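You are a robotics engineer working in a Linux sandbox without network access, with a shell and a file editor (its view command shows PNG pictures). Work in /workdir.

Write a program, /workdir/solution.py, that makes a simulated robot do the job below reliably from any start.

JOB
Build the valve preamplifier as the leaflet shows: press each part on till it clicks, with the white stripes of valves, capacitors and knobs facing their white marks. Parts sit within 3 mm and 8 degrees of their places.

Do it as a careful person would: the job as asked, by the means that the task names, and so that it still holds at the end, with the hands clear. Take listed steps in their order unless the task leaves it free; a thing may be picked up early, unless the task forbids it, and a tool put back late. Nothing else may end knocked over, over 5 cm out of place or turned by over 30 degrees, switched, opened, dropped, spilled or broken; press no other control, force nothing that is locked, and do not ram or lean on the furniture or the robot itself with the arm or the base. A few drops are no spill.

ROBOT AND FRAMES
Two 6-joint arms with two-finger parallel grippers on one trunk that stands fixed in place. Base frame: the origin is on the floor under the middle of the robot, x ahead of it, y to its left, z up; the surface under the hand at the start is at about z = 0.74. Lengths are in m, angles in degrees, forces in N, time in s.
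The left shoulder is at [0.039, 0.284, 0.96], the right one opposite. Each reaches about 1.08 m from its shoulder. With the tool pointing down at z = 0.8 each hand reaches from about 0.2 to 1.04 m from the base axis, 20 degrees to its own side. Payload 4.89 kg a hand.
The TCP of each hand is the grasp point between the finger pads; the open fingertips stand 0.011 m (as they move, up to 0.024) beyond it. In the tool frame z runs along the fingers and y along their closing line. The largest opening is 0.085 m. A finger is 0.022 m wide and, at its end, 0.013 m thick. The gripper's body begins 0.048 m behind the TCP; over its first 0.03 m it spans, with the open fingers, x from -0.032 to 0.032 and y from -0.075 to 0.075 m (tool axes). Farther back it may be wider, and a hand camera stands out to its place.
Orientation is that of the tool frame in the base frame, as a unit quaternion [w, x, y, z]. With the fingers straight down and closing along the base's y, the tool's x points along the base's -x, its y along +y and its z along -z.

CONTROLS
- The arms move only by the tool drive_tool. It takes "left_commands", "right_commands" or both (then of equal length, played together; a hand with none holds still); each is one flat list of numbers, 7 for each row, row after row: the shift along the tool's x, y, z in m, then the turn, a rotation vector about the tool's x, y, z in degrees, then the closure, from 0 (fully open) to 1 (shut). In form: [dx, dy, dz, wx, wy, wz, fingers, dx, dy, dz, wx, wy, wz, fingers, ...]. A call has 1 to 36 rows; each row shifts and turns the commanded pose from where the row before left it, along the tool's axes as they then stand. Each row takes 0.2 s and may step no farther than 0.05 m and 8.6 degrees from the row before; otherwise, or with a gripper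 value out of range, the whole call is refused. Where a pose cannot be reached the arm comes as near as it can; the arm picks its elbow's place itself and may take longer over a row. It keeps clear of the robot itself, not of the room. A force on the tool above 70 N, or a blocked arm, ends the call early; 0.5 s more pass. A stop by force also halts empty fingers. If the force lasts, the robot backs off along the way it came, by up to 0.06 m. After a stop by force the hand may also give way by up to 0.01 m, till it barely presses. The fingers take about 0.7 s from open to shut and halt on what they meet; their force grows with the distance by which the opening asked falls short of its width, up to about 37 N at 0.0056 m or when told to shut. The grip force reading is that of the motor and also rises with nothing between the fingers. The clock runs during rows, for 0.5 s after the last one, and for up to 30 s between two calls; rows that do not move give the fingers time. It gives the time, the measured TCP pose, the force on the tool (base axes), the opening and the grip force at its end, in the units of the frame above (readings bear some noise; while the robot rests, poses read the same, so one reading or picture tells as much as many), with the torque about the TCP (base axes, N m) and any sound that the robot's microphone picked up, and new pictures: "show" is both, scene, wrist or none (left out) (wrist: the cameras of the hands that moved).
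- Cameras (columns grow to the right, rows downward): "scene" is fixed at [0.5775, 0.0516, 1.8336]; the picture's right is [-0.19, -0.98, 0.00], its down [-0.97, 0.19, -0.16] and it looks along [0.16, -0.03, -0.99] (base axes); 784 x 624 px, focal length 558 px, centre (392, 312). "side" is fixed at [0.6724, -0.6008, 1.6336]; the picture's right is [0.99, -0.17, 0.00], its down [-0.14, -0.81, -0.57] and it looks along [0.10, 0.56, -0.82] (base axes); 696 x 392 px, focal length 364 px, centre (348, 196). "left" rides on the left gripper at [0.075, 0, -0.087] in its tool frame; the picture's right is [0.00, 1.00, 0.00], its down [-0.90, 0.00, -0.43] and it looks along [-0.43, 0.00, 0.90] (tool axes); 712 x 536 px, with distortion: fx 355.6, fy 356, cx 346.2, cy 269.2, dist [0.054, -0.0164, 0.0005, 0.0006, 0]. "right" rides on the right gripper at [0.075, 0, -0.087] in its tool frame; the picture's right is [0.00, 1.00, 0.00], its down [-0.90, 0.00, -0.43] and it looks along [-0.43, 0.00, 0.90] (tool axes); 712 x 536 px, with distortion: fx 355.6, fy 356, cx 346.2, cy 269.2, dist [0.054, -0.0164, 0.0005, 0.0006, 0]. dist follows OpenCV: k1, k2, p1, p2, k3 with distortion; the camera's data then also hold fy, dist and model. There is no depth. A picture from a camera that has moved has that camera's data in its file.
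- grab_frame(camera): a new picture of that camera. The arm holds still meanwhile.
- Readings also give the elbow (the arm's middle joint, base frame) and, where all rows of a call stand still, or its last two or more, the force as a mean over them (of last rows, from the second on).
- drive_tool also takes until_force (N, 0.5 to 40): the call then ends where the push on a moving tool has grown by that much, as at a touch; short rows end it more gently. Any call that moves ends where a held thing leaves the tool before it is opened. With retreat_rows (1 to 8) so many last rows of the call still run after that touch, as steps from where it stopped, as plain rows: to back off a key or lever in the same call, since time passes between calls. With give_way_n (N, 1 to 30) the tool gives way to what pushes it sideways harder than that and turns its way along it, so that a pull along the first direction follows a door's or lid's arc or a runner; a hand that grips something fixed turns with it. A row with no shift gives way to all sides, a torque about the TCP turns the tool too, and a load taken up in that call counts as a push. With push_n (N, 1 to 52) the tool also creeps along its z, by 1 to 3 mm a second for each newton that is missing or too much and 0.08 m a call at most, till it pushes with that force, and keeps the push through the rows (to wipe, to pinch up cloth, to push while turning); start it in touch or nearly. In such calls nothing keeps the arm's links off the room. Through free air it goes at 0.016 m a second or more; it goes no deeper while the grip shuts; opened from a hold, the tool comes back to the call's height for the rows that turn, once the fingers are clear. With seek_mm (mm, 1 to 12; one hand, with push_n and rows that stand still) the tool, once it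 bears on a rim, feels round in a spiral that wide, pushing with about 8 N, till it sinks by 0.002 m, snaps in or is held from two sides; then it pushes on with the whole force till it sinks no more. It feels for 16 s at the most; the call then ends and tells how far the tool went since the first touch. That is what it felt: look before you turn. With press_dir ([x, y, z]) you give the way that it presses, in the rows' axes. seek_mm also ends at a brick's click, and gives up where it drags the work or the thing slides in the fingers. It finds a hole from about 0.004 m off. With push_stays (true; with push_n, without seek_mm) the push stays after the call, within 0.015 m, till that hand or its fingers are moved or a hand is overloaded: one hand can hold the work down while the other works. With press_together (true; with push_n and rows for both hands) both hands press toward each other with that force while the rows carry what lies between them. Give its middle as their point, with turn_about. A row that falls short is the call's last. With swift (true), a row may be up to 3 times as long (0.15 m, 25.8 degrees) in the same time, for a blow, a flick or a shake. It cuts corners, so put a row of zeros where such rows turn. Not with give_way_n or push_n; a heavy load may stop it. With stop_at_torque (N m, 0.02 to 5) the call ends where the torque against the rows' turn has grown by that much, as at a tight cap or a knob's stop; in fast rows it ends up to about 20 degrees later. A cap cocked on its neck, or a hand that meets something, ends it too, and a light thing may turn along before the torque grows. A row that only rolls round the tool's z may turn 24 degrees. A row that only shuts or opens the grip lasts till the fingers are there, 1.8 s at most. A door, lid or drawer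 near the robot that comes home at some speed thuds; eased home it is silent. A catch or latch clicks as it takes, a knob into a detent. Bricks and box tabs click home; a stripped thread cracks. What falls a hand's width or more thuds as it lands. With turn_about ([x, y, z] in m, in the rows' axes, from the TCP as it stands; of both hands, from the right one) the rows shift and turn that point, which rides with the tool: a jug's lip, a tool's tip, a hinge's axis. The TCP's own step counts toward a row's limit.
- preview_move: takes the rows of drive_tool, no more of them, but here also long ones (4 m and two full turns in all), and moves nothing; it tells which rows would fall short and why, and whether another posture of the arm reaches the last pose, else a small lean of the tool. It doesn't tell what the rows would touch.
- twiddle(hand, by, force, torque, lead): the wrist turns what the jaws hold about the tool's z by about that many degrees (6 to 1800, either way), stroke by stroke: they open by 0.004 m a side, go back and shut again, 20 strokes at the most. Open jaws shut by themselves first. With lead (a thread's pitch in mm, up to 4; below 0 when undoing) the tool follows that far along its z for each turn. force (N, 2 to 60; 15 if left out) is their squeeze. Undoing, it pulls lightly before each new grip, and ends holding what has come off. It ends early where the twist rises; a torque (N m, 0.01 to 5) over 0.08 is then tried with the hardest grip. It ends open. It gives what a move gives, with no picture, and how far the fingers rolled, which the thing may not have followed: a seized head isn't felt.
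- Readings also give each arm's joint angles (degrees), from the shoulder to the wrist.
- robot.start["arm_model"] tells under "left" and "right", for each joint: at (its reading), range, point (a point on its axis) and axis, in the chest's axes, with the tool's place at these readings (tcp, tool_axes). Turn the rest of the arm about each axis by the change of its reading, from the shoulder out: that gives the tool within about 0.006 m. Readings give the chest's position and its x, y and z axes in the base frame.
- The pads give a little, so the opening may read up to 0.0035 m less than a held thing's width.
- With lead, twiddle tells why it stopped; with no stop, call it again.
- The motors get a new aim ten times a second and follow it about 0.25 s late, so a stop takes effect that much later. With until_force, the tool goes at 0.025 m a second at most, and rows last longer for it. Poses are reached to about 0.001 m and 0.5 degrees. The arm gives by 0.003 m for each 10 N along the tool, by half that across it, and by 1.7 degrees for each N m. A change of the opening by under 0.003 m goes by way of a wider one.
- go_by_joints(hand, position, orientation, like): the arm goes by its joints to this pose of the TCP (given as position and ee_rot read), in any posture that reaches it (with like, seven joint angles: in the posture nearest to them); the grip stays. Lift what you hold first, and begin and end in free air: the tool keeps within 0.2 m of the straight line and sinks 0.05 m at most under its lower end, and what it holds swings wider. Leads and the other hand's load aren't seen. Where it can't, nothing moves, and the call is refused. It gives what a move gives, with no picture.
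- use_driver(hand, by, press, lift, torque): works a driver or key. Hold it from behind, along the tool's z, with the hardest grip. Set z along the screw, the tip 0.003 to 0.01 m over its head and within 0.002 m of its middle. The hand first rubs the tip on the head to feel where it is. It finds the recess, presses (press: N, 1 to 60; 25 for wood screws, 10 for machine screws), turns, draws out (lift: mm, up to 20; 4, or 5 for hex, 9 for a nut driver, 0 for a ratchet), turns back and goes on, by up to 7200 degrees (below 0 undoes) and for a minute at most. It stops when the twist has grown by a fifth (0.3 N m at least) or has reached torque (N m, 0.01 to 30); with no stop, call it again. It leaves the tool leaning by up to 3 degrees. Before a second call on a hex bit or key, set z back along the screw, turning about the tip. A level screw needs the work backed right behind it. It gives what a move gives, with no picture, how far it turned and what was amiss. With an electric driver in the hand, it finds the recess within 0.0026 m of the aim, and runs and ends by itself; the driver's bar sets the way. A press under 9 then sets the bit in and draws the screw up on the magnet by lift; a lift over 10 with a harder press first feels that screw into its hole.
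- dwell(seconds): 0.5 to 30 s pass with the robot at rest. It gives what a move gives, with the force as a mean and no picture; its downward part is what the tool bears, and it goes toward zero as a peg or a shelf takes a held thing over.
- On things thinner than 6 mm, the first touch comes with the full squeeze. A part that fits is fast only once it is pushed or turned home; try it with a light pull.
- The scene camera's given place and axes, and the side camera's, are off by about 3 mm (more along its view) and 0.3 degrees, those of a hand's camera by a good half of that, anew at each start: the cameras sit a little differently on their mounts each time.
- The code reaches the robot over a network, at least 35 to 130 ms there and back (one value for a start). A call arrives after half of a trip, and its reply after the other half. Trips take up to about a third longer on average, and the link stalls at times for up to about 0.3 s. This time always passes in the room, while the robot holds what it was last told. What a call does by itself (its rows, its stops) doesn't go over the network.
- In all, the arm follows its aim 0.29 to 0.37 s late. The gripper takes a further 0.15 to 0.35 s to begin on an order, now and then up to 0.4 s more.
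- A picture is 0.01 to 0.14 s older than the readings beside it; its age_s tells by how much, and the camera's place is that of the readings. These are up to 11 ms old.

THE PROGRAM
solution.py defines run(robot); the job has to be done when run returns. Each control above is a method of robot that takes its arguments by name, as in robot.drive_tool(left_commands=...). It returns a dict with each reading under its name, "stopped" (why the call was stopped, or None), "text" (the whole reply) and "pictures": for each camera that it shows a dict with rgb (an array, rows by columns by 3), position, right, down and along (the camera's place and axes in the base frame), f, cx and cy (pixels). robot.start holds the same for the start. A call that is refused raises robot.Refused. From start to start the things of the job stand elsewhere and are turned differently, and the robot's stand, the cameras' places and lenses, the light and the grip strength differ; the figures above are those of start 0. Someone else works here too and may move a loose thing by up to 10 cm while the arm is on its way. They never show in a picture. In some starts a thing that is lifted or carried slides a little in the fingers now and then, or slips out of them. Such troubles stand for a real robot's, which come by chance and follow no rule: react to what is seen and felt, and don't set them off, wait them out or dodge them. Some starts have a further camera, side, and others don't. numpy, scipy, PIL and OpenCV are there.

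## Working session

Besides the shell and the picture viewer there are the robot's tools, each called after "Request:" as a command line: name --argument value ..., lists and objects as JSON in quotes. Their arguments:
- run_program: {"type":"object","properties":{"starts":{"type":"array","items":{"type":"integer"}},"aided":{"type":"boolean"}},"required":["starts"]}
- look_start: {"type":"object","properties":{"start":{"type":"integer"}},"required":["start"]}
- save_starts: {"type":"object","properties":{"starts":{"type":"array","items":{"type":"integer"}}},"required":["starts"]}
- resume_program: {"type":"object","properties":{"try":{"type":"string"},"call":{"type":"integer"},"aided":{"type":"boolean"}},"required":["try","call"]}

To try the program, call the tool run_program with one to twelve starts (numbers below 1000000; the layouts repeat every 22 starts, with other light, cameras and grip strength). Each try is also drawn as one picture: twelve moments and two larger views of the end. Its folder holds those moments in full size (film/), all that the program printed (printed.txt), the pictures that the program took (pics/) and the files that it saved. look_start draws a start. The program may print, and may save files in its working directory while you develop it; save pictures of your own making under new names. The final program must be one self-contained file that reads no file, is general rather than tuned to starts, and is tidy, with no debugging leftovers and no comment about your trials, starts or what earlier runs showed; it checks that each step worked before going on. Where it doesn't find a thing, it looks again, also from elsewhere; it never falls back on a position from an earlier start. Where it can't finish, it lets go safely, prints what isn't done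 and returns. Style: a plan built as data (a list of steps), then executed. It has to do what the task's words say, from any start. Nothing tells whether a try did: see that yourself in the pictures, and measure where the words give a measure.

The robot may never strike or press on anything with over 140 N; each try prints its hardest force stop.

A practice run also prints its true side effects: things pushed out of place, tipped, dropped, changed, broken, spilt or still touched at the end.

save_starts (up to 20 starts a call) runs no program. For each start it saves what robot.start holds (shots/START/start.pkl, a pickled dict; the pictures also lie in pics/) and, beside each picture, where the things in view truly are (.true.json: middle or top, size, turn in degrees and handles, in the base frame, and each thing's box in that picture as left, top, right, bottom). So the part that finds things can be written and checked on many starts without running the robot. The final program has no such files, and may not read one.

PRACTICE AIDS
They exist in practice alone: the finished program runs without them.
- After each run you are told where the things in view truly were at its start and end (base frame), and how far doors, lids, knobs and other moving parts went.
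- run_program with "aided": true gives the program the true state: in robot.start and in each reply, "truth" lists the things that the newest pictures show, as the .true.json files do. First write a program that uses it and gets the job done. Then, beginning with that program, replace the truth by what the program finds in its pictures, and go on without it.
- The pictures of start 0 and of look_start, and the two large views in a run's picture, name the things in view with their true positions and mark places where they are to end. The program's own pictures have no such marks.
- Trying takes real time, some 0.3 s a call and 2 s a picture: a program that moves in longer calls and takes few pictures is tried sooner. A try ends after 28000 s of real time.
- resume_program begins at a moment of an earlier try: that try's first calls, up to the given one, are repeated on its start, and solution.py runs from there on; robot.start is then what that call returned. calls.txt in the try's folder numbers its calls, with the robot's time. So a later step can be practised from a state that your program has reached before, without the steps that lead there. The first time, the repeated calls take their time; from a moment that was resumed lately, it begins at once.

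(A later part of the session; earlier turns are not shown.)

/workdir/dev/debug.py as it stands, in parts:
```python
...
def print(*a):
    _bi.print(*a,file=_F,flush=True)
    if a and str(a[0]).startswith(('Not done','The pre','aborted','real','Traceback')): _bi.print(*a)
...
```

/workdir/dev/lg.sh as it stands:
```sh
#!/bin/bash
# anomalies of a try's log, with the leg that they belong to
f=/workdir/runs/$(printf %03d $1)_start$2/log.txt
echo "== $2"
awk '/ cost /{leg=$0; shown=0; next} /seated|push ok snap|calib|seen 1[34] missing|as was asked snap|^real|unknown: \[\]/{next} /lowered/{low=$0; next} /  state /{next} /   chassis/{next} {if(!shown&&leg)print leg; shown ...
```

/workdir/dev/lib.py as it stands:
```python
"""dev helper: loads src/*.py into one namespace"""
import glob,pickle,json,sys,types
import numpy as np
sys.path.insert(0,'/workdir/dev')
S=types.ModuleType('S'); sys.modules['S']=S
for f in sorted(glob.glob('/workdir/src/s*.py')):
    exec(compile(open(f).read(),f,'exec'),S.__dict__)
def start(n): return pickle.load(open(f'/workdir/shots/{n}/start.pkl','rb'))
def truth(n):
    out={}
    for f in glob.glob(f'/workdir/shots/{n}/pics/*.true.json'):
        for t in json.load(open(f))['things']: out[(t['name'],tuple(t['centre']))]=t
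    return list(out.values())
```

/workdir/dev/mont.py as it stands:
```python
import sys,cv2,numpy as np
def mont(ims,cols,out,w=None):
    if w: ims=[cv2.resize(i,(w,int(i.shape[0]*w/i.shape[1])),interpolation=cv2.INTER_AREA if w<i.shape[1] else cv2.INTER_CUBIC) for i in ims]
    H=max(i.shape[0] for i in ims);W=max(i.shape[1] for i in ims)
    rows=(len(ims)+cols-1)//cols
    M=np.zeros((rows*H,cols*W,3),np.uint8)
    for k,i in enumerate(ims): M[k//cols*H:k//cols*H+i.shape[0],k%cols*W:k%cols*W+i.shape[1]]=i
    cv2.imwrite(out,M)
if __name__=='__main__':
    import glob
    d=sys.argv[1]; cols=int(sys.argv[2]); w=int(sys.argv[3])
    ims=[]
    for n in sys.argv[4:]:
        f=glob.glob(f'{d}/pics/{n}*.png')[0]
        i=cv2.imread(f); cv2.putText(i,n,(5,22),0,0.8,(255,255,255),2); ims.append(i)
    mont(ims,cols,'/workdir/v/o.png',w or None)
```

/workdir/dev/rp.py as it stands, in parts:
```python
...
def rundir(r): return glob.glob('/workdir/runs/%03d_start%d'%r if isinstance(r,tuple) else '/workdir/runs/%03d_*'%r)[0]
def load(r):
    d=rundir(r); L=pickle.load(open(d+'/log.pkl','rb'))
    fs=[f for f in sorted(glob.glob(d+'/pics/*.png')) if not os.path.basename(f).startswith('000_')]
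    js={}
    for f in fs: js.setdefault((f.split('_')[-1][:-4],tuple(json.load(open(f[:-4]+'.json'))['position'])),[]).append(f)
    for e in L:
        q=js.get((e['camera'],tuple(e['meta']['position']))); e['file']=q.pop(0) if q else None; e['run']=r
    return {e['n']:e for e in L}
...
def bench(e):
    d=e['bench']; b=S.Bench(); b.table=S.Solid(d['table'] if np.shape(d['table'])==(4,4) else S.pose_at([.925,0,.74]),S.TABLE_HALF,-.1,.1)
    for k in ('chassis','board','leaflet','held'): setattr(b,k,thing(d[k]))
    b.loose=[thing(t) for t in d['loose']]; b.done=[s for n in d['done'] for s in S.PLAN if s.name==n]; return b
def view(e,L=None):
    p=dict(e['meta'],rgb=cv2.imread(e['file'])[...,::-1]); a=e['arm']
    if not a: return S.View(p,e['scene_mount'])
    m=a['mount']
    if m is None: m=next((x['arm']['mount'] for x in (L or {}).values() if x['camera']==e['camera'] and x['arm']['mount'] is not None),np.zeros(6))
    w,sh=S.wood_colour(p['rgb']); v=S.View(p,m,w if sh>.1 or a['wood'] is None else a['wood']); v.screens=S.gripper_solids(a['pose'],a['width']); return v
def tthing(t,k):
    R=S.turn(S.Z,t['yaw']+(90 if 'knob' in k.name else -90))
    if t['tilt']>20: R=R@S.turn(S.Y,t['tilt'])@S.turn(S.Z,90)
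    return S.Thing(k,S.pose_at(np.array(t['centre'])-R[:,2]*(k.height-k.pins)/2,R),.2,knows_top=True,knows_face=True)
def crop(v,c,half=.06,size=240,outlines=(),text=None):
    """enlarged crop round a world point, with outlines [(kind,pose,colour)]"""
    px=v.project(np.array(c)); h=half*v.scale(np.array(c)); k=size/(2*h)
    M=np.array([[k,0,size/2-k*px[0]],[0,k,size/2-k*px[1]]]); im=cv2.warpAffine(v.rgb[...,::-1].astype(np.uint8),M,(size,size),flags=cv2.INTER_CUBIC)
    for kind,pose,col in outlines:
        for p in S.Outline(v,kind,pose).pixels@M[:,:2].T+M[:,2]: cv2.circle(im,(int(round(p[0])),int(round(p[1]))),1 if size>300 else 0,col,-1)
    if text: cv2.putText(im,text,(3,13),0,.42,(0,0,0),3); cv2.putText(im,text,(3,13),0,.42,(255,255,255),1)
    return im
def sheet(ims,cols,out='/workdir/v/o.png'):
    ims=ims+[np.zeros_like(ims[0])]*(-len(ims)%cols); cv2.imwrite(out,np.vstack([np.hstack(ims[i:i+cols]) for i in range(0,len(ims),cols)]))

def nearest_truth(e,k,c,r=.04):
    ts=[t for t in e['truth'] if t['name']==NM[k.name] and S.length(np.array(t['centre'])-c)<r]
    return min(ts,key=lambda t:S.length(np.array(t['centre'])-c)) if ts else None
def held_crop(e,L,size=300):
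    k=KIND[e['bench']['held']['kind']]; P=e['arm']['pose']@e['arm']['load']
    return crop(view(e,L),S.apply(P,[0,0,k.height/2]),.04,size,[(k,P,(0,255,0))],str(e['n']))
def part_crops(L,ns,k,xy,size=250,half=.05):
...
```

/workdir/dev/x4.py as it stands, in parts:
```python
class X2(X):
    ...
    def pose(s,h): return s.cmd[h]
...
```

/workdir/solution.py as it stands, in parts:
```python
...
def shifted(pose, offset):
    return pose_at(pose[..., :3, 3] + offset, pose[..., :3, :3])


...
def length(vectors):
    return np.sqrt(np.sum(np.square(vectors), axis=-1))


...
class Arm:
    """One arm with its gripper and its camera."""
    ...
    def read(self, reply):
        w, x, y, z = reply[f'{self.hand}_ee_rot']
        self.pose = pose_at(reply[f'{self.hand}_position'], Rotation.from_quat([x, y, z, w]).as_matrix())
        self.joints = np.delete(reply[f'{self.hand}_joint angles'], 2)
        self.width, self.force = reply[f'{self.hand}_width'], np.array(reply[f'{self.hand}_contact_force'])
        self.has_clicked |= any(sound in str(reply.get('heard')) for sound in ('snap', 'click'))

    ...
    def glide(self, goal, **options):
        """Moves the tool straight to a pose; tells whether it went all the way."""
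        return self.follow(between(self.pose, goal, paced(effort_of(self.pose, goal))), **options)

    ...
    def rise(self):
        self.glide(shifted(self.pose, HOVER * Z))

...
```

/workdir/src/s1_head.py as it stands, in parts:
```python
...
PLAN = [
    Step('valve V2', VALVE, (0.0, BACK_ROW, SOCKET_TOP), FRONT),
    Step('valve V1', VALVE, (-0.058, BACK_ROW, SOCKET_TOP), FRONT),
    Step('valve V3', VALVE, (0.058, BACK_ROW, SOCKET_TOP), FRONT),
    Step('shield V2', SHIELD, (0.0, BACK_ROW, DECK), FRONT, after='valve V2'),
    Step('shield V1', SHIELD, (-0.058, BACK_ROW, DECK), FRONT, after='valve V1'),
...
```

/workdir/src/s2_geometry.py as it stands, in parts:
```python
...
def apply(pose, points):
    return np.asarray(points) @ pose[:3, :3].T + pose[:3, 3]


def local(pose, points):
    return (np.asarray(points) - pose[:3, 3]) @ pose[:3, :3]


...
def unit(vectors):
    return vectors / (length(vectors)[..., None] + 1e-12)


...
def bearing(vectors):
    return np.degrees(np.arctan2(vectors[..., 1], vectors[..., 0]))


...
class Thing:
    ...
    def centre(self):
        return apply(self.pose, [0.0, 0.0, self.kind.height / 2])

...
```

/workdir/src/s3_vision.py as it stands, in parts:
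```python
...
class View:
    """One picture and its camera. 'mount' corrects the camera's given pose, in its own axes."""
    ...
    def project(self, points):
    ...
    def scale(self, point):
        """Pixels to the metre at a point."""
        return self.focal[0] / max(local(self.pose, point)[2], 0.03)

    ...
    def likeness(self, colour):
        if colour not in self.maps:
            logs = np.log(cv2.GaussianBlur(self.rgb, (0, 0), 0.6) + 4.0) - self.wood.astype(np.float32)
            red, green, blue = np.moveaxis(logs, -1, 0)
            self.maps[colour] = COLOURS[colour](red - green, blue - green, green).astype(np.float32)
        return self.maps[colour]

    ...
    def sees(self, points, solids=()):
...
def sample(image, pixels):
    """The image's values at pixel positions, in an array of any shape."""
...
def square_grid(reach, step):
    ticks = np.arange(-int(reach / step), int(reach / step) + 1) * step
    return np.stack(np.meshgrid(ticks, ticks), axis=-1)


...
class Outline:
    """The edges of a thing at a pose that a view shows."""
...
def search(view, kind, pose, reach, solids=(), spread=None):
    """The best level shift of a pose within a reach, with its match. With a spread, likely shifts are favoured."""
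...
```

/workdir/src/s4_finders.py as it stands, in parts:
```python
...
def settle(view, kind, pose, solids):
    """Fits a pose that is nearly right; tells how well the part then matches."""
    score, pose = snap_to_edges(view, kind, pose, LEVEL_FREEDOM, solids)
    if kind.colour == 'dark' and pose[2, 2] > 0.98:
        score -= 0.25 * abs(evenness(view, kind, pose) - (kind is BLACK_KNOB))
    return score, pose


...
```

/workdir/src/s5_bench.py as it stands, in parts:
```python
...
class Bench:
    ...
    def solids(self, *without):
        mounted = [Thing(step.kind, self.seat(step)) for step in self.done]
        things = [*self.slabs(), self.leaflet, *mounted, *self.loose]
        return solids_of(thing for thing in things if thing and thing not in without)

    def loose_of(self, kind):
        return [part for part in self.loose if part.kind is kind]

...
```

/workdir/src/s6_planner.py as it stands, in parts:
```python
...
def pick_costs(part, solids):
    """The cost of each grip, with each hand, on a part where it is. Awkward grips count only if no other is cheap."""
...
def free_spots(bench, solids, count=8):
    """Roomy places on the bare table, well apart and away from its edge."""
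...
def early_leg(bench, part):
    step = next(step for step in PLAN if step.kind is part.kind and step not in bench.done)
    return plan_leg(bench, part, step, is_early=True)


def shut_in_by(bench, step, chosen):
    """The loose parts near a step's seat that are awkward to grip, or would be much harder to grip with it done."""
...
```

```bash
cd /workdir; cat > /tmp/b.py <<'E'
import sys; sys.path.insert(0,'/workdir/dev')
from rp import *
L=load((10,55)); M=load((10,56))
ims=[held_crop(L[50],L,330)]
for n in sorted(M):
    if 182<n<216: print(n,M[n]['by'],M[n]['camera'],[(t['centre'],t['yaw'],t['tilt']) for t in M[n]['truth'] if t['name']=='transformer' and t['centre'][1]<0.4])
e=[M[n] for n in sorted(M) if 186<n<196 and M[n]['bench']['held']][0]
ims.append(held_crop(e,M,330))
ims+=part_crops(M,[n for n in sorted(M) if 200<n<217 and M[n]['camera']!='scene'],S.OUTPUT,np.array([.695,.33]),330)[:4]
sheet(ims,3)
E
python3 /tmp/b.py
```

```text
185 ['fit', 'pick', 'look'] right [([0.857, 0.013, 0.832], 87.0, 1), ([0.698, 0.339, 0.774], 30.0, 0)]
191 ['fit', 'deliver', 'look'] right [([0.857, 0.013, 0.832], 87.0, 1), ([0.843, -0.222, 0.929], 87.0, 4)]
206 ['build', 'persist', 'survey'] scene [([0.862, -0.033, 0.832], 92.0, 2), ([0.694, 0.336, 0.763], -150.0, 90)]
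208 ['g', 'look_down_on', 'look'] right [([0.862, -0.033, 0.832], 92.0, 2), ([0.694, 0.336, 0.763], -150.0, 90)]
210 ['find', 'inspect', 'look'] right [([0.862, -0.033, 0.832], 92.0, 2), ([0.694, 0.336, 0.763], -150.0, 90)]
212 ['fit', 'pick', 'look'] right [([0.862, -0.033, 0.832], 92.0, 2), ([0.694, 0.336, 0.763], -150.0, 90)]
214 ['fit', 'find', 'survey'] scene [([0.862, -0.033, 0.832], 92.0, 2), ([0.694, 0.336, 0.763], -150.0, 90)]
210 inspect d 0.21 top True face True axis [0. 0. 1.] err [-2.0, -3.0, 11.0] (-150.0, 90)
212 pick d 0.19 top True face True axis [0. 0. 1.] err [-2.0, -3.0, 11.0] (-150.0, 90)
216 inspect d 0.17 top True face True axis [0. 0. 1.] err [6.0, 3.0, 11.0] (-150.0, 90)
```

View /workdir/v/o.png

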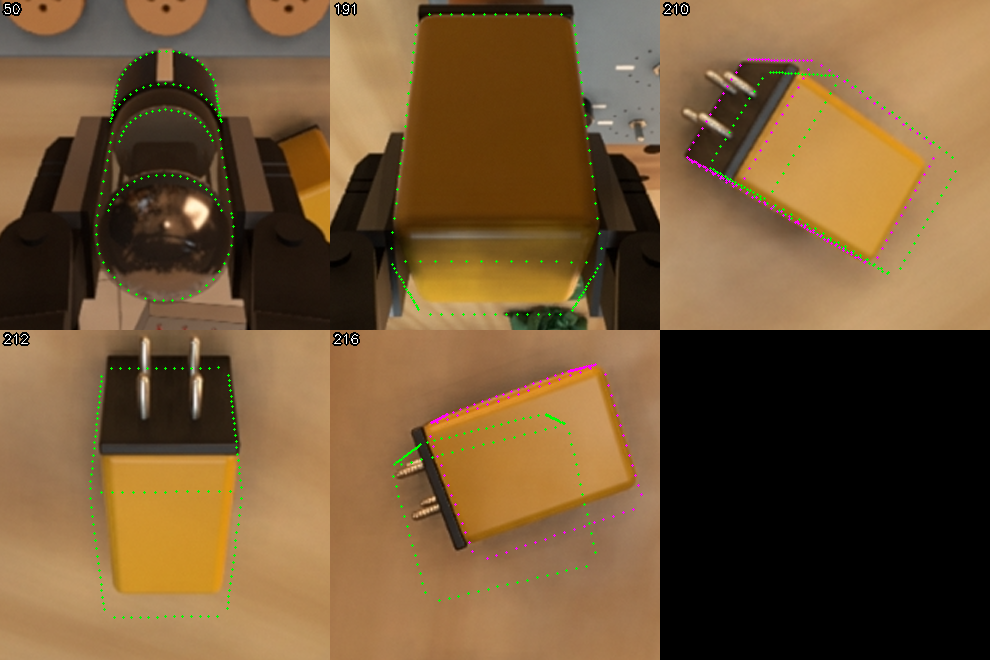

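```bash
cd /workdir; sed -n 189,208p runs/010_start56/calls.txt | cut -c1-160; grep -n -A12 "^195 " runs/010_start56/log.txt | cut -c1-170; ls runs/010_start56/film; cat dev/build.py
```

```text
189 502.9 s drive_tool
190 507.1 s drive_tool
191 507.2 s grab_frame
192 511.8 s drive_tool
193 512.8 s drive_tool
194 513.7 s drive_tool
195 514.8 s drive_tool
196 524.3 s drive_tool
197 532.5 s drive_tool
198 534.3 s drive_tool
199 538.5 s drive_tool
200 540.0 s drive_tool
201 544.3 s drive_tool
202 546.0 s drive_tool
203 547.4 s drive_tool
204 549.1 s drive_tool
205 555.5 s drive_tool
206 555.6 s grab_frame
207 562.3 s drive_tool
208 562.5 s grab_frame
41:195   515    lowered 14.1 err[0.0, -1.0, 3.0] yaw180 tilt0/4
42-196   524     r push ok  F [-1.4, -1.0, 0.3] w 0.038  [0.002, -0.0005, -0.0042]
43-197   532     r push ok  F [-0.6, 0.0, 0.8] w 0.038  [-0.0011, -0.001, -0.0009]
44-Setback: transformer OUTPUT did not click
45-197   532    state [('r', [0.844, -0.231, 0.859], [-5.0, 49.0, 67.0, 113.0, 58.0, -93.0], 0.038)]
46-202   546    lowered -2.9 notruth
47-208   562    chassis [-0.2, -3.0] 0.09 n 47
48-210   566 transformer OUTPUT: yellow transformer[0.692, 0.333, 0.78] right tilt 30 h 44 w 37 seat cost 0.4
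49-212   571   seen -yellow transformer[0.692, 0.333, 0.78]
50-214   578   seen +yellow transformer[0.692, 0.325, 0.78]
51-216   586 transformer OUTPUT: yellow transformer[0.7, 0.339, 0.78] right tilt 30 h 44 w 37 seat cost 0.5
52-219   597   seen -yellow transformer[0.7, 0.339, 0.78]
53-221   604   seen +yellow transformer[0.692, 0.324, 0.78]
00_0s.png
01_56s.png
02_103s.png
03_178s.png
04_292s.png
05_411s.png
06_604s.png
07_751s.png
08_899s.png
09_1031s.png
10_1139s.png
11_1382s.png
import glob,sys
text='\n\n'.join(open(f).read().strip('\n')+'\n' for f in sorted(glob.glob('/workdir/src/s*.py')))
if len(sys.argv)>1:
    text+='\n\n_FIRST,_LAST=%s,%s\n'%tuple((sys.argv[2:]+['0','14'][len(sys.argv)-2:])[:2])+open('/workdir/dev/debug.py').read()
open('/workdir/solution.py','w').write(text); compile(text,'solution.py','exec'); print(text.count('\n'),'lines')
```

```bash
cd /workdir; cat > dev/xb.py <<'E'
"""builds solution.py from src plus an experiment file"""
import glob,sys
text='\n\n'.join(open(f).read().strip('\n')+'\n' for f in sorted(glob.glob('/workdir/src/s*.py')))
text+='''
class _R:
    def __init__(s,r): s.r=r; s.start=r.start; s.Refused=r.Refused
    def drive_tool(s,**k):
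        x=s.r.drive_tool(**k); h='left' if 'left_commands' in k else 'right'
        print('   drive',len(k[h+'_commands'])//7,{a:b for a,b in k.items() if 'comm' not in a and a!='press_dir'},(x['stopped'] or '')[-70:],x.get('heard') or '',x[h+'_position'],'F',x[h+'_contact_force'],'T',x[h+'_wrist_torque'],x[h+'_width'],*[l.split(':')[1] for l in x['text'].split('\\n') if 'since the first touch' in l])
        return x
    def grab_frame(s,camera): return s.r.grab_frame(camera=camera)
    def truth(s,tag,cam,near,r=.05):
        x=s.r.grab_frame(camera=cam)
        print(tag,[(t['name'],t['centre'],t['yaw'],t['tilt']) for t in x['truth'] if 'chassis' in t['name'] or length(np.array(t['centre'])[:2]-near[:2])<r])
'''+open(sys.argv[1]).read()
open('/workdir/solution.py','w').write(text); compile(text,'solution.py','exec')
E
cat > dev/e1.py <<'E'
def run(robot):
    r=_R(robot); a=Arm(r,'right'); a.opening=0.0; p=a.pose[:3,3].copy()
    r.truth('start','right',p)
    for k in range(4):
        a.glide(shifted(a.pose,0.005*Z)); r.truth('up','right',p)
    a.rise(); r.truth('risen','right',p,.1)
E
python3 dev/xb.py dev/e1.py
```

```text
(no output)
```

Request:
resume_program --try "010_start56" --call 197 --aided true

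```text
start 56: the program ran to its end; ended at 565 s after 11 calls; force stops 0; side effects: none; picture: runs/011_start56/film.png
truly, at the start (base frame, m): preamp chassis middle [0.798, -0.102, 0.774], turned -93.0 degrees; valve middle [0.993, -0.119, 0.78], turned -48.0 degrees; valve shield middle [0.883, -0.351, 0.774], turned -83.0 degrees; valve middle [0.63, -0.047, 0.78], turned -101.0 degrees; valve shield middle [0.648, -0.236, 0.774], turned -57.0 degrees; valve middle [0.961, -0.006, 0.78], turned -16.0 degrees; valve shield middle [0.912, -0.516, 0.774], turned -150.0 degrees; transformer middle [1.076, 0.158, 0.774], turned 147.0 degrees; transformer middle [0.752, 0.301, 0.774], turned -50.0 degrees; capacitor middle [0.671, 0.026, 0.754], turned -93.0 degrees; capacitor middle [0.775, 0.206, 0.771], turned -60.0 degrees; large knob middle [0.731, -0.319, 0.75], turned -23.0 degrees; small knob middle [0.642, -0.125, 0.75], turned 131.0 degrees; small knob middle [0.714, -0.459, 0.75], turned -103.0 degrees; large knob middle [0.979, -0.207, 0.75], turned -124.0 degrees; valve board middle [0.81, 0.17, 0.748], turned -90.0 degrees
truly, at the end (base frame, m): preamp chassis middle [0.798, -0.102, 0.774], turned -93.0 degrees; valve middle [0.849, -0.105, 0.838], turned -93.0 degrees; valve shield middle [0.843, -0.16, 0.841], turned -41.0 degrees; valve middle [0.853, -0.047, 0.838], turned -92.0 degrees; valve shield middle [0.856, -0.043, 0.841], turned -75.0 degrees; valve middle [0.847, -0.163, 0.838], turned -92.0 degrees; valve shield middle [0.845, -0.105, 0.841], turned -93.0 degrees; transformer middle [0.857, 0.013, 0.832], turned 87.0 degrees; transformer middle [0.689, 0.357, 0.759], turned 29.0 degrees; capacitor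 middle [0.671, 0.026, 0.754], turned -93.0 degrees; capacitor middle [0.775, 0.206, 0.771], turned -60.0 degrees; large knob middle [0.731, -0.319, 0.75], turned -23.0 degrees; small knob middle [0.642, -0.125, 0.75], turned 131.0 degrees; small knob middle [0.714, -0.459, 0.75], turned -103.0 degrees; large knob middle [0.979, -0.207, 0.75], turned -124.0 degrees; preamp leaflet middle [1.158, -0.132, 0.873], turned -98.0 degrees
start [('preamp chassis', [0.798, -0.102, 0.774], -93.0, 0)]
   drive 3 {}   [0.8399, -0.2334, 0.8353] F [1.0, -1.5, 1.0] T [0.0, 0.0, -0.03] 0.0002
up [('preamp chassis', [0.798, -0.102, 0.774], -93.0, 0)]
   drive 3 {}   [0.84, -0.2335, 0.8404] F [-0.1, -0.9, 0.5] T [0.02, -0.01, 0.0] 0.0002
up [('preamp chassis', [0.798, -0.102, 0.774], -93.0, 0)]
   drive 3 {}   [0.8395, -0.2332, 0.8457] F [-0.2, -0.2, 0.2] T [0.0, 0.01, -0.04] 0.0002
up [('preamp chassis', [0.798, -0.102, 0.774], -93.0, 0)]
   drive 3 {}   [0.8397, -0.2332, 0.8497] F [0.5, 0.0, 0.2] T [-0.03, -0.01, 0.02] 0.0002
up [('preamp chassis', [0.798, -0.102, 0.774], -93.0, 0)]
   drive 5 {}   [0.8398, -0.2332, 0.9494] F [-0.5, 0.2, -0.5] T [0.01, -0.02, 0.02] 0.0002
risen [('preamp chassis', [0.798, -0.102, 0.774], -93.0, 0), ('valve shield', [0.843, -0.16, 0.841], -41.0, 3), ('valve', [0.847, -0.163, 0.838], -92.0, 0)]
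```

```bash
cd /workdir; cat dev/t_hand.py; W=170 dev/lg.sh 10 48 40;  W=170 dev/lg.sh 10 50 40; cat > /tmp/b.py <<'E'
import sys; sys.path.insert(0,'/workdir/dev')
from rp import *
ims=[]
for r,ns in (((10,48),(288,314)),((10,50),(231,))):
    L=load(r)
    for n in ns:
        e=L[n]; k=S.CAPACITOR; P=e['arm']['pose']@e['arm']['load']; v=view(e,L)
        im=crop(v,S.apply(P,[0,0,k.height/2]),.028,400,[(k,P,(0,255,0))],str(n))
        c=S.apply(P,[0,0,k.height/2]); px=v.project(c); h=.028*v.scale(c); kk=200/h
        for y in (-.0028,.0028):
            for p in (v.project(S.apply(P,[[k.half[0]+.0007,y,z] for z in np.linspace(0,k.height,12)]))-px)*kk+200: cv2.circle(im,tuple(p.round().astype(int).tolist()),1,(0,0,255),-1)
        ims.append(im)
        t=nearest_truth(e,k,c); print(n,t and (t['centre'],t['yaw'],t['tilt']),S.apply(P,[0,0,(k.height-k.pins)/2]).round(4),S.bearing(P[:3,0]).round(1), S.bearing(S.local(P,v.eye)).round(1))
sheet(ims,3)
E
python3 /tmp/b.py
```

```text
from rp import *
import sys
rng=np.random.default_rng(0)
for r in eval(sys.argv[1]):
    L=load(r); out=[]
    for n,e in L.items():
        if e['by'][1]!='deliver' or not e['file'] or not e['truth']: continue
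        k=KIND[e['bench']['held']['kind']]; v=view(e,L); T=e['arm']['pose']; P=T@e['arm']['load']
        cen=lambda P:S.apply(P,[0,0,(k.height-k.pins)/2])
        ts=[t for t in e['truth'] if t['name']==NM[k.name] and S.length(cen(P)-t['centre'])<.03]
        if not ts or not k.is_marked or P[2,2]<.9: continue
        t=ts[0]; yaw=lambda P:float(S.wrapped(t['yaw']+(90 if 'knob' in k.name else -90)-S.bearing(P[:3,0])))
        a=S.turn_in_hand(v,k,P); P2=S.spun(S.shifted(P,.008*S.Z),12); a2=S.turn_in_hand(v,k,P2)
        if a or a2: out.append('%d %s %.0f: %s %s'%(n,k.name[:5],yaw(P),'%.1f'%S.wrapped(a-yaw(P)) if a else '-','%.1f'%S.wrapped(a2-yaw(P2)) if a2 else '-'))
    print(r,' | '.join(out))
== 48
 45 133 prepared; unknown: [('capacitor[0.839, 0.327, 0.753]L', 0.21, True, False), ('capacitor[0.672, 0.065, 0.753]L', 0.21, True, False), ('valve[0.946, -0.031, 0.786]'
237 600 left capacitor: capacitor[0.705, 0.208, 0.777] left tilt 0 h 35 w 26 seat cost 0.1
245 618 turned in hand -8.4
249 627 lowered -0.5 err[0.0, 0.0, -11.0] yaw173 tilt0/180
250 644 l push F [2.6, -0.4, 5.7] w 0.0268 [-0.0021, -0.0054, 0.0]
251 661 l push F [3.3, -0.6, 9.4] w 0.0268 [-0.0016, -0.0055, 0.0]
Setback: left capacitor did not click
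279 732 left capacitor: capacitor[0.777, 0.206, 0.777] left tilt 0 h 35 w 26 seat cost 0.1
288 750 turned in hand -7.1
291 758 lowered 9.6 err[1.0, -1.0, -0.0] yaw-8 tilt0/0
292 769 l push ok F [0.1, 0.6, 0.6] w 0.0266 [-0.0024, -0.0008, -0.0014]
293 778 l push ok F [-2.6, -0.1, 3.2] w 0.0266 [-0.0024, -0.0014, -0.001]
Setback: left capacitor did not click
305 805 left capacitor: capacitor[0.776, 0.205, 0.777] left tilt 0 h 35 w 26 seat cost 0.1
314 830 turned in hand -10.5
317 838 lowered 10.3 err[1.0, -0.0, -0.0] yaw-11 tilt0/0
318 850 l push ok F [0.1, 0.1, -0.1] w 0.0267 [-0.0021, -0.0025, -0.0038]
367 988 knob BASS: red knob[0.886, -0.302, 0.75] right tilt 0 h 32 w 26 seat cost 0.6
381 1019 lowered 10.0 err[-0.0, 0.0, -1.0] yaw-1 tilt0/0
Setback: no grip brings a red knob to its seat
aborted by the logger
== 50
100 265 shield V2: shield[0.713, -0.108, 0.774] right tilt 15 h 62 w 44 seat cost 0.3
 97 258 lowered 12.9 err[0.0, 0.0, 2.0] yaw-3 tilt0/1
Setback: did not close on the shield
110 292 seen -shield[0.713, -0.108, 0.774] +shield[0.691, -0.046, 0.774]
221 560 left capacitor: capacitor[0.755, 0.254, 0.777] left tilt 0 h 35 w 26 seat cost 0.0
231 579 turned in hand 5.1
237 589 lowered 9.4 err[0.0, -0.0, -0.0] yaw6 tilt0/0
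238 597 l push ok F [0.7, 0.0, 2.3] w 0.0268 [-0.002, 0.0, -0.0011]
Setback: no grip brings a capacitor to its seat
247 615 knob BASS: red knob[0.693, -0.205, 0.75] right tilt 0 h 32 w 26 seat cost 0.5
253 651 r the held thing left the tool thud F [0.0, 0.4, -0.5] w 0.0
Setback: the right arm was stopped on its way
aborted by the logger
288 ([0.795, 0.018, 0.923], -90.0, 0) [0.7963 0.0173 0.9225] 179.3 -15.3
314 ([0.793, 0.013, 0.924], -90.0, 0) [0.794  0.0126 0.9238] 179.3 -15.3
231 ([0.845, 0.057, 0.923], -91.0, 0) [0.8451 0.0566 0.923 ] 179.9 -13.4
```

View /workdir/v/o.png

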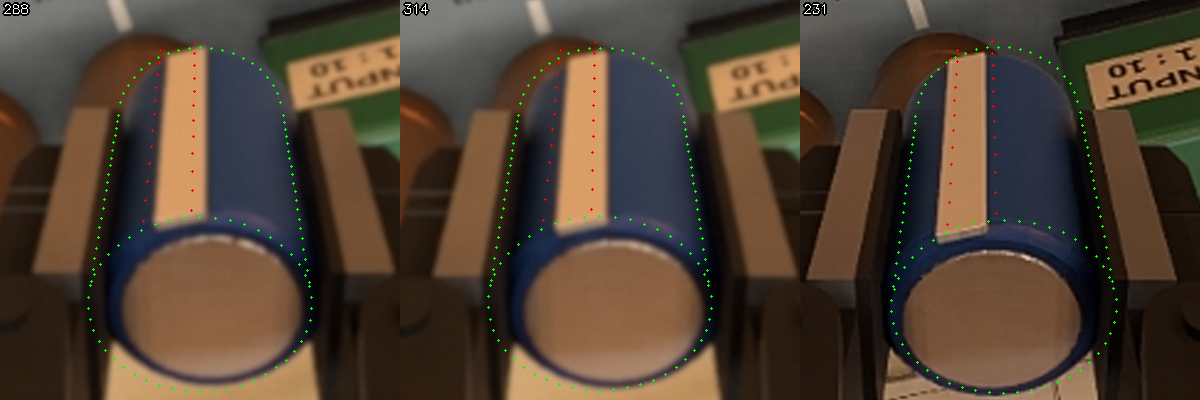

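```bash
cd /workdir; cat > /tmp/a.py <<'E'
import re,glob,numpy as np
from collections import defaultdict
D=defaultdict(list)
for f in sorted(glob.glob('runs/010*/log.txt')):
    leg=None
    for l in open(f):
        if ' cost ' in l: leg=l.split(': ')[1].split('[')[0]; hand='left' if ' left ' in l.split(']')[1] else 'right'; tilt=int(re.search(r'tilt (\d+)',l).group(1)); err=None
        if 'lowered' in l:
            m=re.search(r'err(\[.*?\])',l); err=eval(m.group(1)) if m else None
        if 'seated' in l and err: D[leg].append((*eval(l.split('seated')[1]),*err,tilt,hand=='left'))
for k,v in D.items():
    v=np.array(v,float); r=np.hypot(v[:,0],v[:,1])
    print(k,len(v),'seated offs mean',v[:,:2].mean(0).round(1),'sd',v[:,:2].std(0).round(1),'r max',np.sort(r)[-3:].round(1),'| in-hand err sd',v[:,3:5].std(0).round(1),'| resid(seated-err) mean',(v[:,:2]-v[:,3:5]).mean(0).round(1),'sd',(v[:,:2]-v[:,3:5]).std(0).round(1))
E
python3 /tmp/a.py; cat > /tmp/b.py <<'E'
import sys; sys.path.insert(0,'/workdir/dev')
from rp import *
for s in (45,46,48,49,50,51,53,54,55,56,60,63):
    L=load((10,s)); o=[]
    for n,e in L.items():
        t=[t for t in e['truth'] if 'chassis' in t['name']]
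        if e['by'][1]=='deliver' and t: o.append(1000*(e['bench']['chassis']['pose'][:2,3]-t[0]['centre'][:2]))
    o=np.array(o); print(s,np.median(o,0).round(1),np.percentile(np.abs(o-np.median(o,0)),80,axis=0).round(1),[l.split('] [')[1].strip() for l in open(rundir((10,s))+'/log.txt') if 'calib' in l],t and t[0]['centre'])
E
python3 /tmp/b.py
```

```text
valve 36 seated offs mean [ 0.6 -0.1] sd [1.  1.1] r max [2.3 2.5 3.2] | in-hand err sd [0.7 0.6] | resid(seated-err) mean [ 0.6 -0. ] sd [1.  1.1]
shield 35 seated offs mean [0.3 0.2] sd [0.5 0.8] r max [1.6 1.9 2.4] | in-hand err sd [0.7 0.6] | resid(seated-err) mean [0.4 0.3] sd [0.7 0.7]
green transformer 10 seated offs mean [-0.2 -0.3] sd [1.1 1.2] r max [1.9 2.5 3.1] | in-hand err sd [0.5 0.7] | resid(seated-err) mean [-0.1 -0.5] sd [0.9 0.7]
yellow transformer 10 seated offs mean [ 0.2 -0.2] sd [0.9 0.8] r max [1.5 1.5 3. ] | in-hand err sd [0.7 0.8] | resid(seated-err) mean [ 0.4 -0.1] sd [0.9 1.5]
capacitor 19 seated offs mean [0.4 0.2] sd [1.  0.9] r max [1.9 2.5 3.6] | in-hand err sd [0.8 0.4] | resid(seated-err) mean [0.4 0.1] sd [1.2 0.8]
red knob 17 seated offs mean [0.4 0.1] sd [0.5 0.5] r max [1.2 1.6 1.6] | in-hand err sd [0.5 0.6] | resid(seated-err) mean [0.3 0.2] sd [0.6 0.6]
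black knob 16 seated offs mean [ 0.1 -0. ] sd [1.1 0.6] r max [1.5 2.2 3. ] | in-hand err sd [0.9 0.5] | resid(seated-err) mean [ 0.3 -0. ] sd [0.5 0.6]
45 [ 0.6 -0.3] [0.9 0.8] ['0.7992, 0.0692] -89.73', '0.8007, 0.0692] -89.8'] [0.8, 0.069, 0.774]
46 [-0.9  0.5] [0.4 0.6] ['0.8308, 0.0784] 179.51', '0.8299, 0.0781] 179.65'] [0.831, 0.078, 0.774]
48 [-0.6  1.1] [0.9 2. ] ['0.7975, -0.0733] -90.71', '0.7981, -0.0716] -90.21'] [0.798, -0.073, 0.774]
49 [ 0.7 -0.4] [0.8 1.5] ['0.8806, -0.1255] 96.61', '0.881, -0.124] 96.62'] [0.88, -0.125, 0.774]
50 [-1. -1.] [0.3 0.7] ['0.8491, -0.0305] -90.11', '0.849, -0.0317] -90.26'] [0.85, -0.03, 0.774]
51 [-0.7 -0.7] [0.6 0.5] ['0.8016, -0.0199] -86.37', '0.8027, -0.021] -86.52'] [0.802, -0.02, 0.774]
53 [-0.7 -0.4] [1.1 1.1] ['0.8564, -0.1334] -1.58', '0.8548, -0.1329] -1.35'] [0.856, -0.133, 0.774]
54 [-1.2  0.9] [0.7 0.5] ['0.8418, 0.0841] 178.82', '0.8411, 0.0852] 179.22'] [0.842, 0.084, 0.774]
55 [-1.   0.3] [0.7 0.7] ['0.7941, -0.1297] -89.96', '0.7932, -0.1307] -89.82'] [0.795, -0.13, 0.774]
56 [-0.4 -0.2] [0.7 0.5] ['0.7975, -0.1024] -93.28', '0.7983, -0.1028] -93.3'] [0.816, -0.153, 0.774]
60 [-0.   0.1] [1.2 0.7] ['0.8375, -0.0927] -88.74', '0.8394, -0.0922] -88.91'] [0.838, -0.093, 0.774]
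63 [0.  0.7] [0.6 0.9] ['0.7998, -0.1303] -90.24', '0.8004, -0.1289] -90.14'] [0.8, -0.13, 0.774]
```

```bash
cd /workdir; cat > dev/t_end.py <<'E'
from rp import *
rows=[]
for s in (45,46,48,49,50,51,53,54,55,56,60,63):
    L=load((10,s))
    for n,e in L.items():
        if not e['file'] or not e['arm']: continue
        b=bench(e); v=None
        for p in b.loose_of(S.CAPACITOR):
            k=p.kind; t=nearest_truth(e,k,p.centre,.015)
            if not t or not 60<t['tilt']<120: continue
            v=v or view(e,L)
            if S.length(p.centre-v.eye)>.33: continue
            sol=b.solids(p,b.board); T=tthing(t,k)
            if S.Outline(v,k,T.pose,sol).share<.55: continue
            sc,pose=S.settle(v,k,S.search(v,k,T.pose,.005,sol)[1],sol)
            if sc<.52: continue
            for h,nm in ((k.height,S.Z),(0.,-S.Z)):
                pts=S.apply(pose,h*S.Z+np.pad(S.square_grid(.007,.00175).reshape(-1,2),((0,0),(0,1))))
                seen=v.sees(pts,sol); f=S.unit(S.local(pose,v.eye)-h*S.Z)@nm
                if seen.mean()>.4 and f>.1:
                    px=v.project(pts[seen]); lg=np.log(S.sample(v.rgb,px)+4)-v.wood
                    rows.append((s,n,h>0,f,v.scale(pts[0]),S.sample(v.likeness('blue'),px).mean(),np.median(lg[:,1]),np.median(lg[:,2]-lg[:,1]),np.median(lg[:,0]-lg[:,1]),seen.mean()))
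R=np.array(rows,float); np.save('/tmp/end.npy',R)
import matplotlib; matplotlib.use('Agg'); import matplotlib.pyplot as P
E
sed -i '/matplotlib/d' dev/t_end.py; cd dev; python3 t_end.py; python3 - <<'E'
import numpy as np
R=np.load('/tmp/end.npy')
for top in (1,0):
    for lo,hi in ((0,330),(330,450),(450,650),(650,3000)):
        q=R[(R[:,2]==top)&(R[:,3]*R[:,4]>=lo)&(R[:,3]*R[:,4]<hi)]
        if len(q): print('top' if top else 'bot',lo,len(q),*[(nm,np.percentile(q[:,c],[0,10,50,90,100]).round(2).tolist()) for nm,c in (('blue',5),('light',6),('b/g',7))])
E
```

```text
top 0 18 ('blue', [0.0, 0.0, 0.0, 0.01, 0.17]) ('light', [-1.1, -0.94, -0.39, -0.28, -0.14]) ('b/g', [-0.13, -0.09, 0.02, 0.15, 0.17])
top 330 9 ('blue', [0.0, 0.0, 0.0, 0.09, 0.11]) ('light', [-0.73, -0.6, -0.47, -0.37, -0.3]) ('b/g', [-0.06, -0.04, 0.0, 0.14, 0.2])
top 450 10 ('blue', [0.0, 0.0, 0.07, 0.23, 0.34]) ('light', [-0.89, -0.82, -0.56, -0.25, -0.22]) ('b/g', [-0.18, -0.09, 0.0, 0.22, 0.4])
top 650 42 ('blue', [0.0, 0.0, 0.0, 0.71, 0.81]) ('light', [-1.48, -1.27, -0.46, -0.19, -0.12]) ('b/g', [-0.26, -0.1, -0.03, 0.67, 0.71])
bot 0 15 ('blue', [0.0, 0.0, 0.39, 1.0, 1.0]) ('light', [-0.97, -0.87, -0.7, -0.56, -0.55]) ('b/g', [0.23, 0.24, 0.4, 0.88, 0.91])
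bot 330 1 ('blue', [0.02, 0.02, 0.02, 0.02, 0.02]) ('light', [-0.89, -0.89, -0.89, -0.89, -0.89]) ('b/g', [-0.13, -0.13, -0.13, -0.13, -0.13])
bot 450 11 ('blue', [0.0, 0.02, 0.42, 0.98, 1.0]) ('light', [-1.2, -1.16, -0.99, -0.68, -0.25]) ('b/g', [-0.06, 0.32, 0.46, 0.86, 0.88])
bot 650 53 ('blue', [0.01, 0.03, 0.37, 0.82, 0.93]) ('light', [-1.49, -1.32, -0.71, -0.24, -0.14]) ('b/g', [-0.1, -0.08, 0.18, 0.64, 0.83])
```

```bash
cd /workdir/dev; cat > /tmp/b.py <<'E'
import sys; sys.path.insert(0,'/workdir/dev')
from rp import *
R=np.load('/tmp/end.npy'); rng=np.random.default_rng(1); ims=[]; Ls={}
for top in (1,0):
    q=R[(R[:,2]==top)&(R[:,3]*R[:,4]>250)]; q=q[np.argsort(q[:,5])]; q=q[np.linspace(0,len(q)-1,16).astype(int)]
    for r in q:
        s,n=int(r[0]),int(r[1]); L=Ls.setdefault(s,load((10,s))); e=L[n]; v=view(e,L)
        ts=[t for t in e['truth'] if t['name']=='capacitor' and 60<t['tilt']<120]
        def f(t):
            T=tthing(t,S.CAPACITOR); return abs(S.unit(S.local(T.pose,v.eye)-top*.042*S.Z)[2]*(2*top-1)-r[3])
        t=min(ts,key=f)
        ims.append(crop(v,t['centre'],.035,150,text='%d/%d %s %.2f'%(s,n,'T' if top else 'B',r[5])))
sheet(ims,8)
E
python3 /tmp/b.py
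```

```text
(no output)
```

View /workdir/v/o.png

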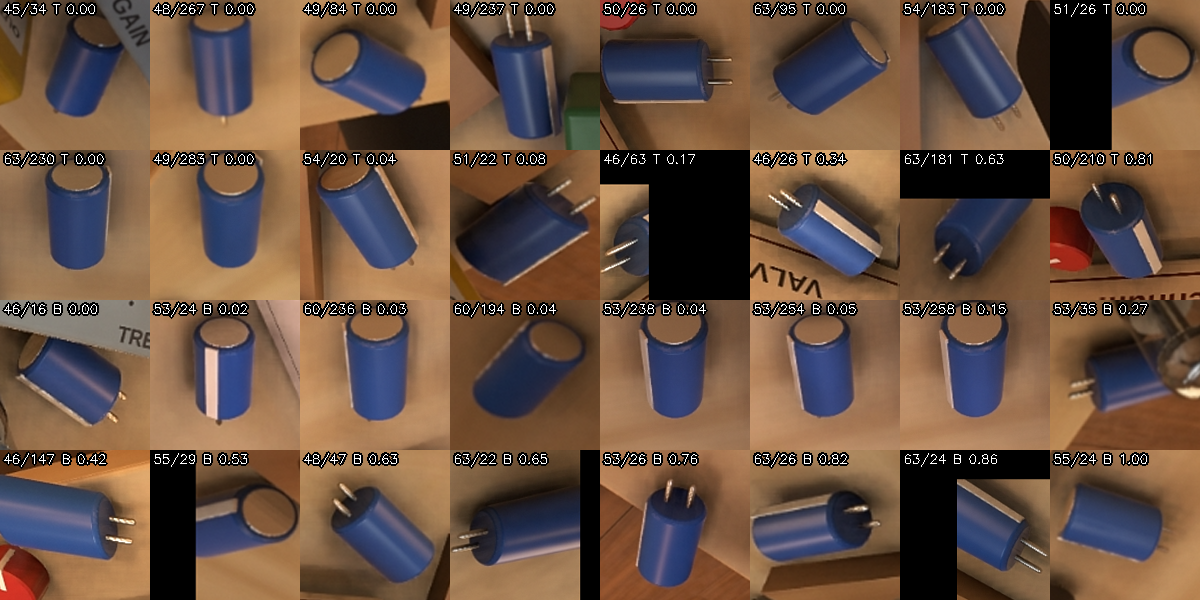

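```bash
cd /workdir/dev; cat t_plan.py; cat > /tmp/b.py <<'E'
import sys; sys.path.insert(0,'/workdir/dev')
from rp import *
ims=[]
st=start(13); v=S.View(st['pictures']['scene']); ims.append(crop(v,[1.0,-.01,.76],.17,400,text='13'))
for s,c in ((48,[.939,-.135,.75]),(50,[.715,.029,.75])):
    L=load((10,s)); e=[L[n] for n in sorted(L) if L[n]['camera']=='scene'][-1]; ims.append(crop(view(e),c,.15,400,text=str(s)))
    b=bench(L[max(L)])
    for p in b.loose:
        if S.length(p.centre-c)<.05:
            print(s,p.kind.name,p.centre.round(3),p.pose[:3,2].round(2),p.is_known,'pick',S.pick_costs(p,b.solids(p)).min(),'alone',S.pick_costs(p,b.solids(*b.loose)).min(), 'chassis frame',S.local(b.chassis.pose,p.centre).round(3))
    if s==48:
        p=[p for p in b.loose if S.length(p.centre-c)<.03][0]
        for k in range(0,11):
            b.done=S.PLAN[:k]; print(k,S.pick_costs(p,b.solids(*b.loose)).min().round(1),end='; ')
        print()
sheet(ims,3)
E
python3 /tmp/b.py
```

```text
from t_parts import *
import os
def true_bench(n):
    f=f'/tmp/bench{n}.pkl'
    if os.path.exists(f): d=pickle.load(open(f,'rb'))
    else:
        v=scene_view(start(n)); b=S.Bench(); b.find_furnishings(v); b.observe(v)
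        d=dict(c=b.chassis.pose,b=b.board.pose,l=b.leaflet.pose,p=[(t.kind.name,t.pose) for t in b.loose]); pickle.dump(d,open(f,'wb'))
    b=S.Bench(); b.overview=scene_view(start(n)); b.table=S.find_table(b.overview); b.leaflet=S.Thing(S.LEAFLET,d['l']); T=both(n)
    c=[t for t in T if t['name']=='preamp chassis'][0]
    b.chassis=S.Thing(S.CHASSIS,S.pose_at([*c['centre'][:2],.74],S.turn(S.Z,c['yaw']))); off=b.chassis.pose[:3,3]-d['c'][:3,3]
    bo=[t for t in T if t['name']=='valve board']
    b.board=S.Thing(S.BOARD,S.pose_at([*bo[0]['centre'][:2],.74],S.turn(S.Z,bo[0]['yaw']+90)) if bo else S.shifted(d['b'],off))
    tr=[t for t in T if t['name']=='transformer']
    for t in T:
        ks=[k for k in S.KINDS if NAME[k]==t['name']]
        if not ks: continue
        k=ks[0]
        if len(ks)>1:
            seen=[(np.hypot(*(p[:2,3]-t['centre'][:2])),nm) for nm,p in d['p'] if 'transformer' in nm]
            dd,nm=min(seen); k=[q for q in ks if (q.name==nm)==(dd<.03)][0]
        R=S.turn(S.Z,t['yaw']+(90 if 'knob' in k.name else -90))
        if t['tilt']>20: R=R@S.turn(S.Y,t['tilt'])@S.turn(S.Z,90)
        th=S.Thing(k,S.pose_at(np.array(t['centre'])-R[:,2]*(k.height-k.pins)/2,R),.2,knows_top=True,knows_face=True)
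        if abs(t['tilt']-90)<3: th.pose[2,3]=.74+k.half[0]
        b.loose.append(th)
    return b
def desc(leg):
    g=leg.grip.tool; tilt=S.angle_between(g[:3,2],-S.Z)
    return '%s%s%s'%(leg.hand[0],round(tilt) if abs(g[2,1])<.5 else 'E','' if leg.is_last else ('u' if leg.goal[2,2]>.9 else 'L'))
if __name__=='__main__':
  for n in map(int,sys.argv[1:]):
    b=true_bench(n); out=[]; t0=time.time(); legs=0
    for step in S.PLAN:
        o=[]; cand=[p for p in b.loose if p.kind is step.kind]
        for i in range(7):
            leg=S.best_leg(b,cand,step)
            movers=[q for p in cand for q in S.in_the_way_of(b,p)] if not leg else S.shut_in_by(b,step,leg.part) if leg.is_last else []
            e=next(filter(None,(S.early_leg(b,q) for q in movers)),None)
            if e:
                o.append('[%s %s %.1f]'%(e.part.kind.name[:5],desc(e),S.pick_costs(e.part,b.solids(e.part)).min())); e.part.pose=e.goal; legs+=1; continue
            if not leg:
                o.append('FAIL(%s)'%(' '.join('start %s'%p.centre.round(2) if not np.isfinite(S.pick_costs(p,b.solids(p)).min()) else 'seat' if not np.isfinite(S.grip_costs(p.kind,[b.seat(step)],b.solids(p),S.grips_of(p.kind)[2]<5).min()) else 'route' for p in cand))); break
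            legs+=1
            o.append(desc(leg)+('*%d'%leg.cost if len(o)==0 and leg.cost>11 else '')); cand=[leg.part]
            if leg.is_last: break
            leg.part.pose=leg.goal
        if cand: b.loose.remove(cand[0])
        b.done.append(step); out.append('>'.join(o))
    print(n,legs,' '.join(x for x in out if len(x)>3),round(time.time()-t0),flush=True)
48 red knob [ 0.94  -0.136  0.75 ] [0. 0. 1.] True pick inf alone inf chassis frame [0.061 0.143 0.01 ]
0 0.6; 1 0.6; 2 0.6; 3 1.0; 4 1.0; 5 1.0; 6 2.1; 7 2.1; 8 inf; 9 inf; 10 inf; 
50 capacitor [0.72  0.027 0.753] [ 0.98 -0.18 -0.  ] True pick inf alone 3.131588379492039 chassis frame [-0.058 -0.129  0.013]
50 red knob [ 0.727 -0.007  0.75 ] [0. 0. 1.] True pick inf alone 0.33625825900064393 chassis frame [-0.024 -0.122  0.01 ]
```

View /workdir/v/o.png

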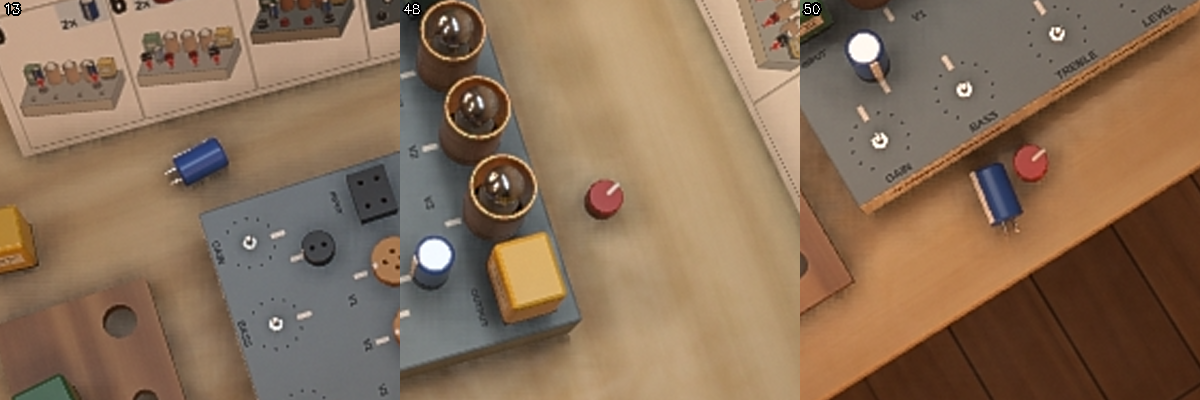

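```bash
cd /workdir/dev; grep -E "OUTPUT|INPUT|red knob" ../runs/010_start48/log.txt | head -8 | cut -c1-200; cat > /tmp/b.py <<'E'
import sys; sys.path.insert(0,'/workdir/dev')
from rp import *
L=load((10,48)); c=np.array([.939,-.135,.75])
sc=view([L[n] for n in sorted(L) if L[n]['camera']=='scene'][0])
e=[L[n] for n in sorted(L) if len(L[n]['bench']['done'])==7][0]; b=bench(e); b.overview=sc
print(e['n'],[(p.kind.name,p.centre.round(3).tolist()) for p in b.loose])
p=[p for p in b.loose if S.length(p.centre-c)<.03][0]; t=b.loose_of(S.OUTPUT)
print([q.kind.name for q in S.shut_in_by(b,S.PLAN[7],t[0] if t else None)], S.pick_costs(p,b.solids(p)).min(),S.early_leg(b,p))
print(np.round(S.free_spots(b,b.solids(p)),2).tolist())
E
python3 /tmp/b.py
```

```text
183   467 transformer INPUT: green transformer[0.681, 0.319, 0.78] left tilt 15 h 44 w 37 seat cost 0.3
200   507 transformer OUTPUT: yellow transformer[0.918, 0.135, 0.785] left tilt 45 h 57 w 37 seat cost 2.2
367   988 knob BASS: red knob[0.886, -0.302, 0.75] right tilt 0 h 32 w 26 seat cost 0.6
Setback: no grip brings a red knob to its seat
Setback: no grip brings a red knob to its seat
Setback: no grip brings a red knob to its seat
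Setback: no grip brings a red knob to its seat
Setback: no grip brings a red knob to its seat
202 [('capacitor', [0.838, 0.327, 0.753]), ('capacitor', [0.672, 0.065, 0.753]), ('yellow transformer', [0.918, 0.135, 0.785]), ('red knob', [0.886, -0.302, 0.75]), ('red knob', [0.94, -0.136, 0.75]), ('black knob', [0.637, -0.274, 0.75]), ('black knob', [0.803, -0.336, 0.75])]
['red knob'] inf None
[[0.7, -0.36, 0.74], [0.7, 0.42, 0.74], [0.74, -0.48, 0.74], [0.74, 0.3, 0.74], [0.82, 0.44, 0.74], [0.86, -0.42, 0.74], [0.94, 0.38, 0.74], [0.92, -0.52, 0.74]]
```

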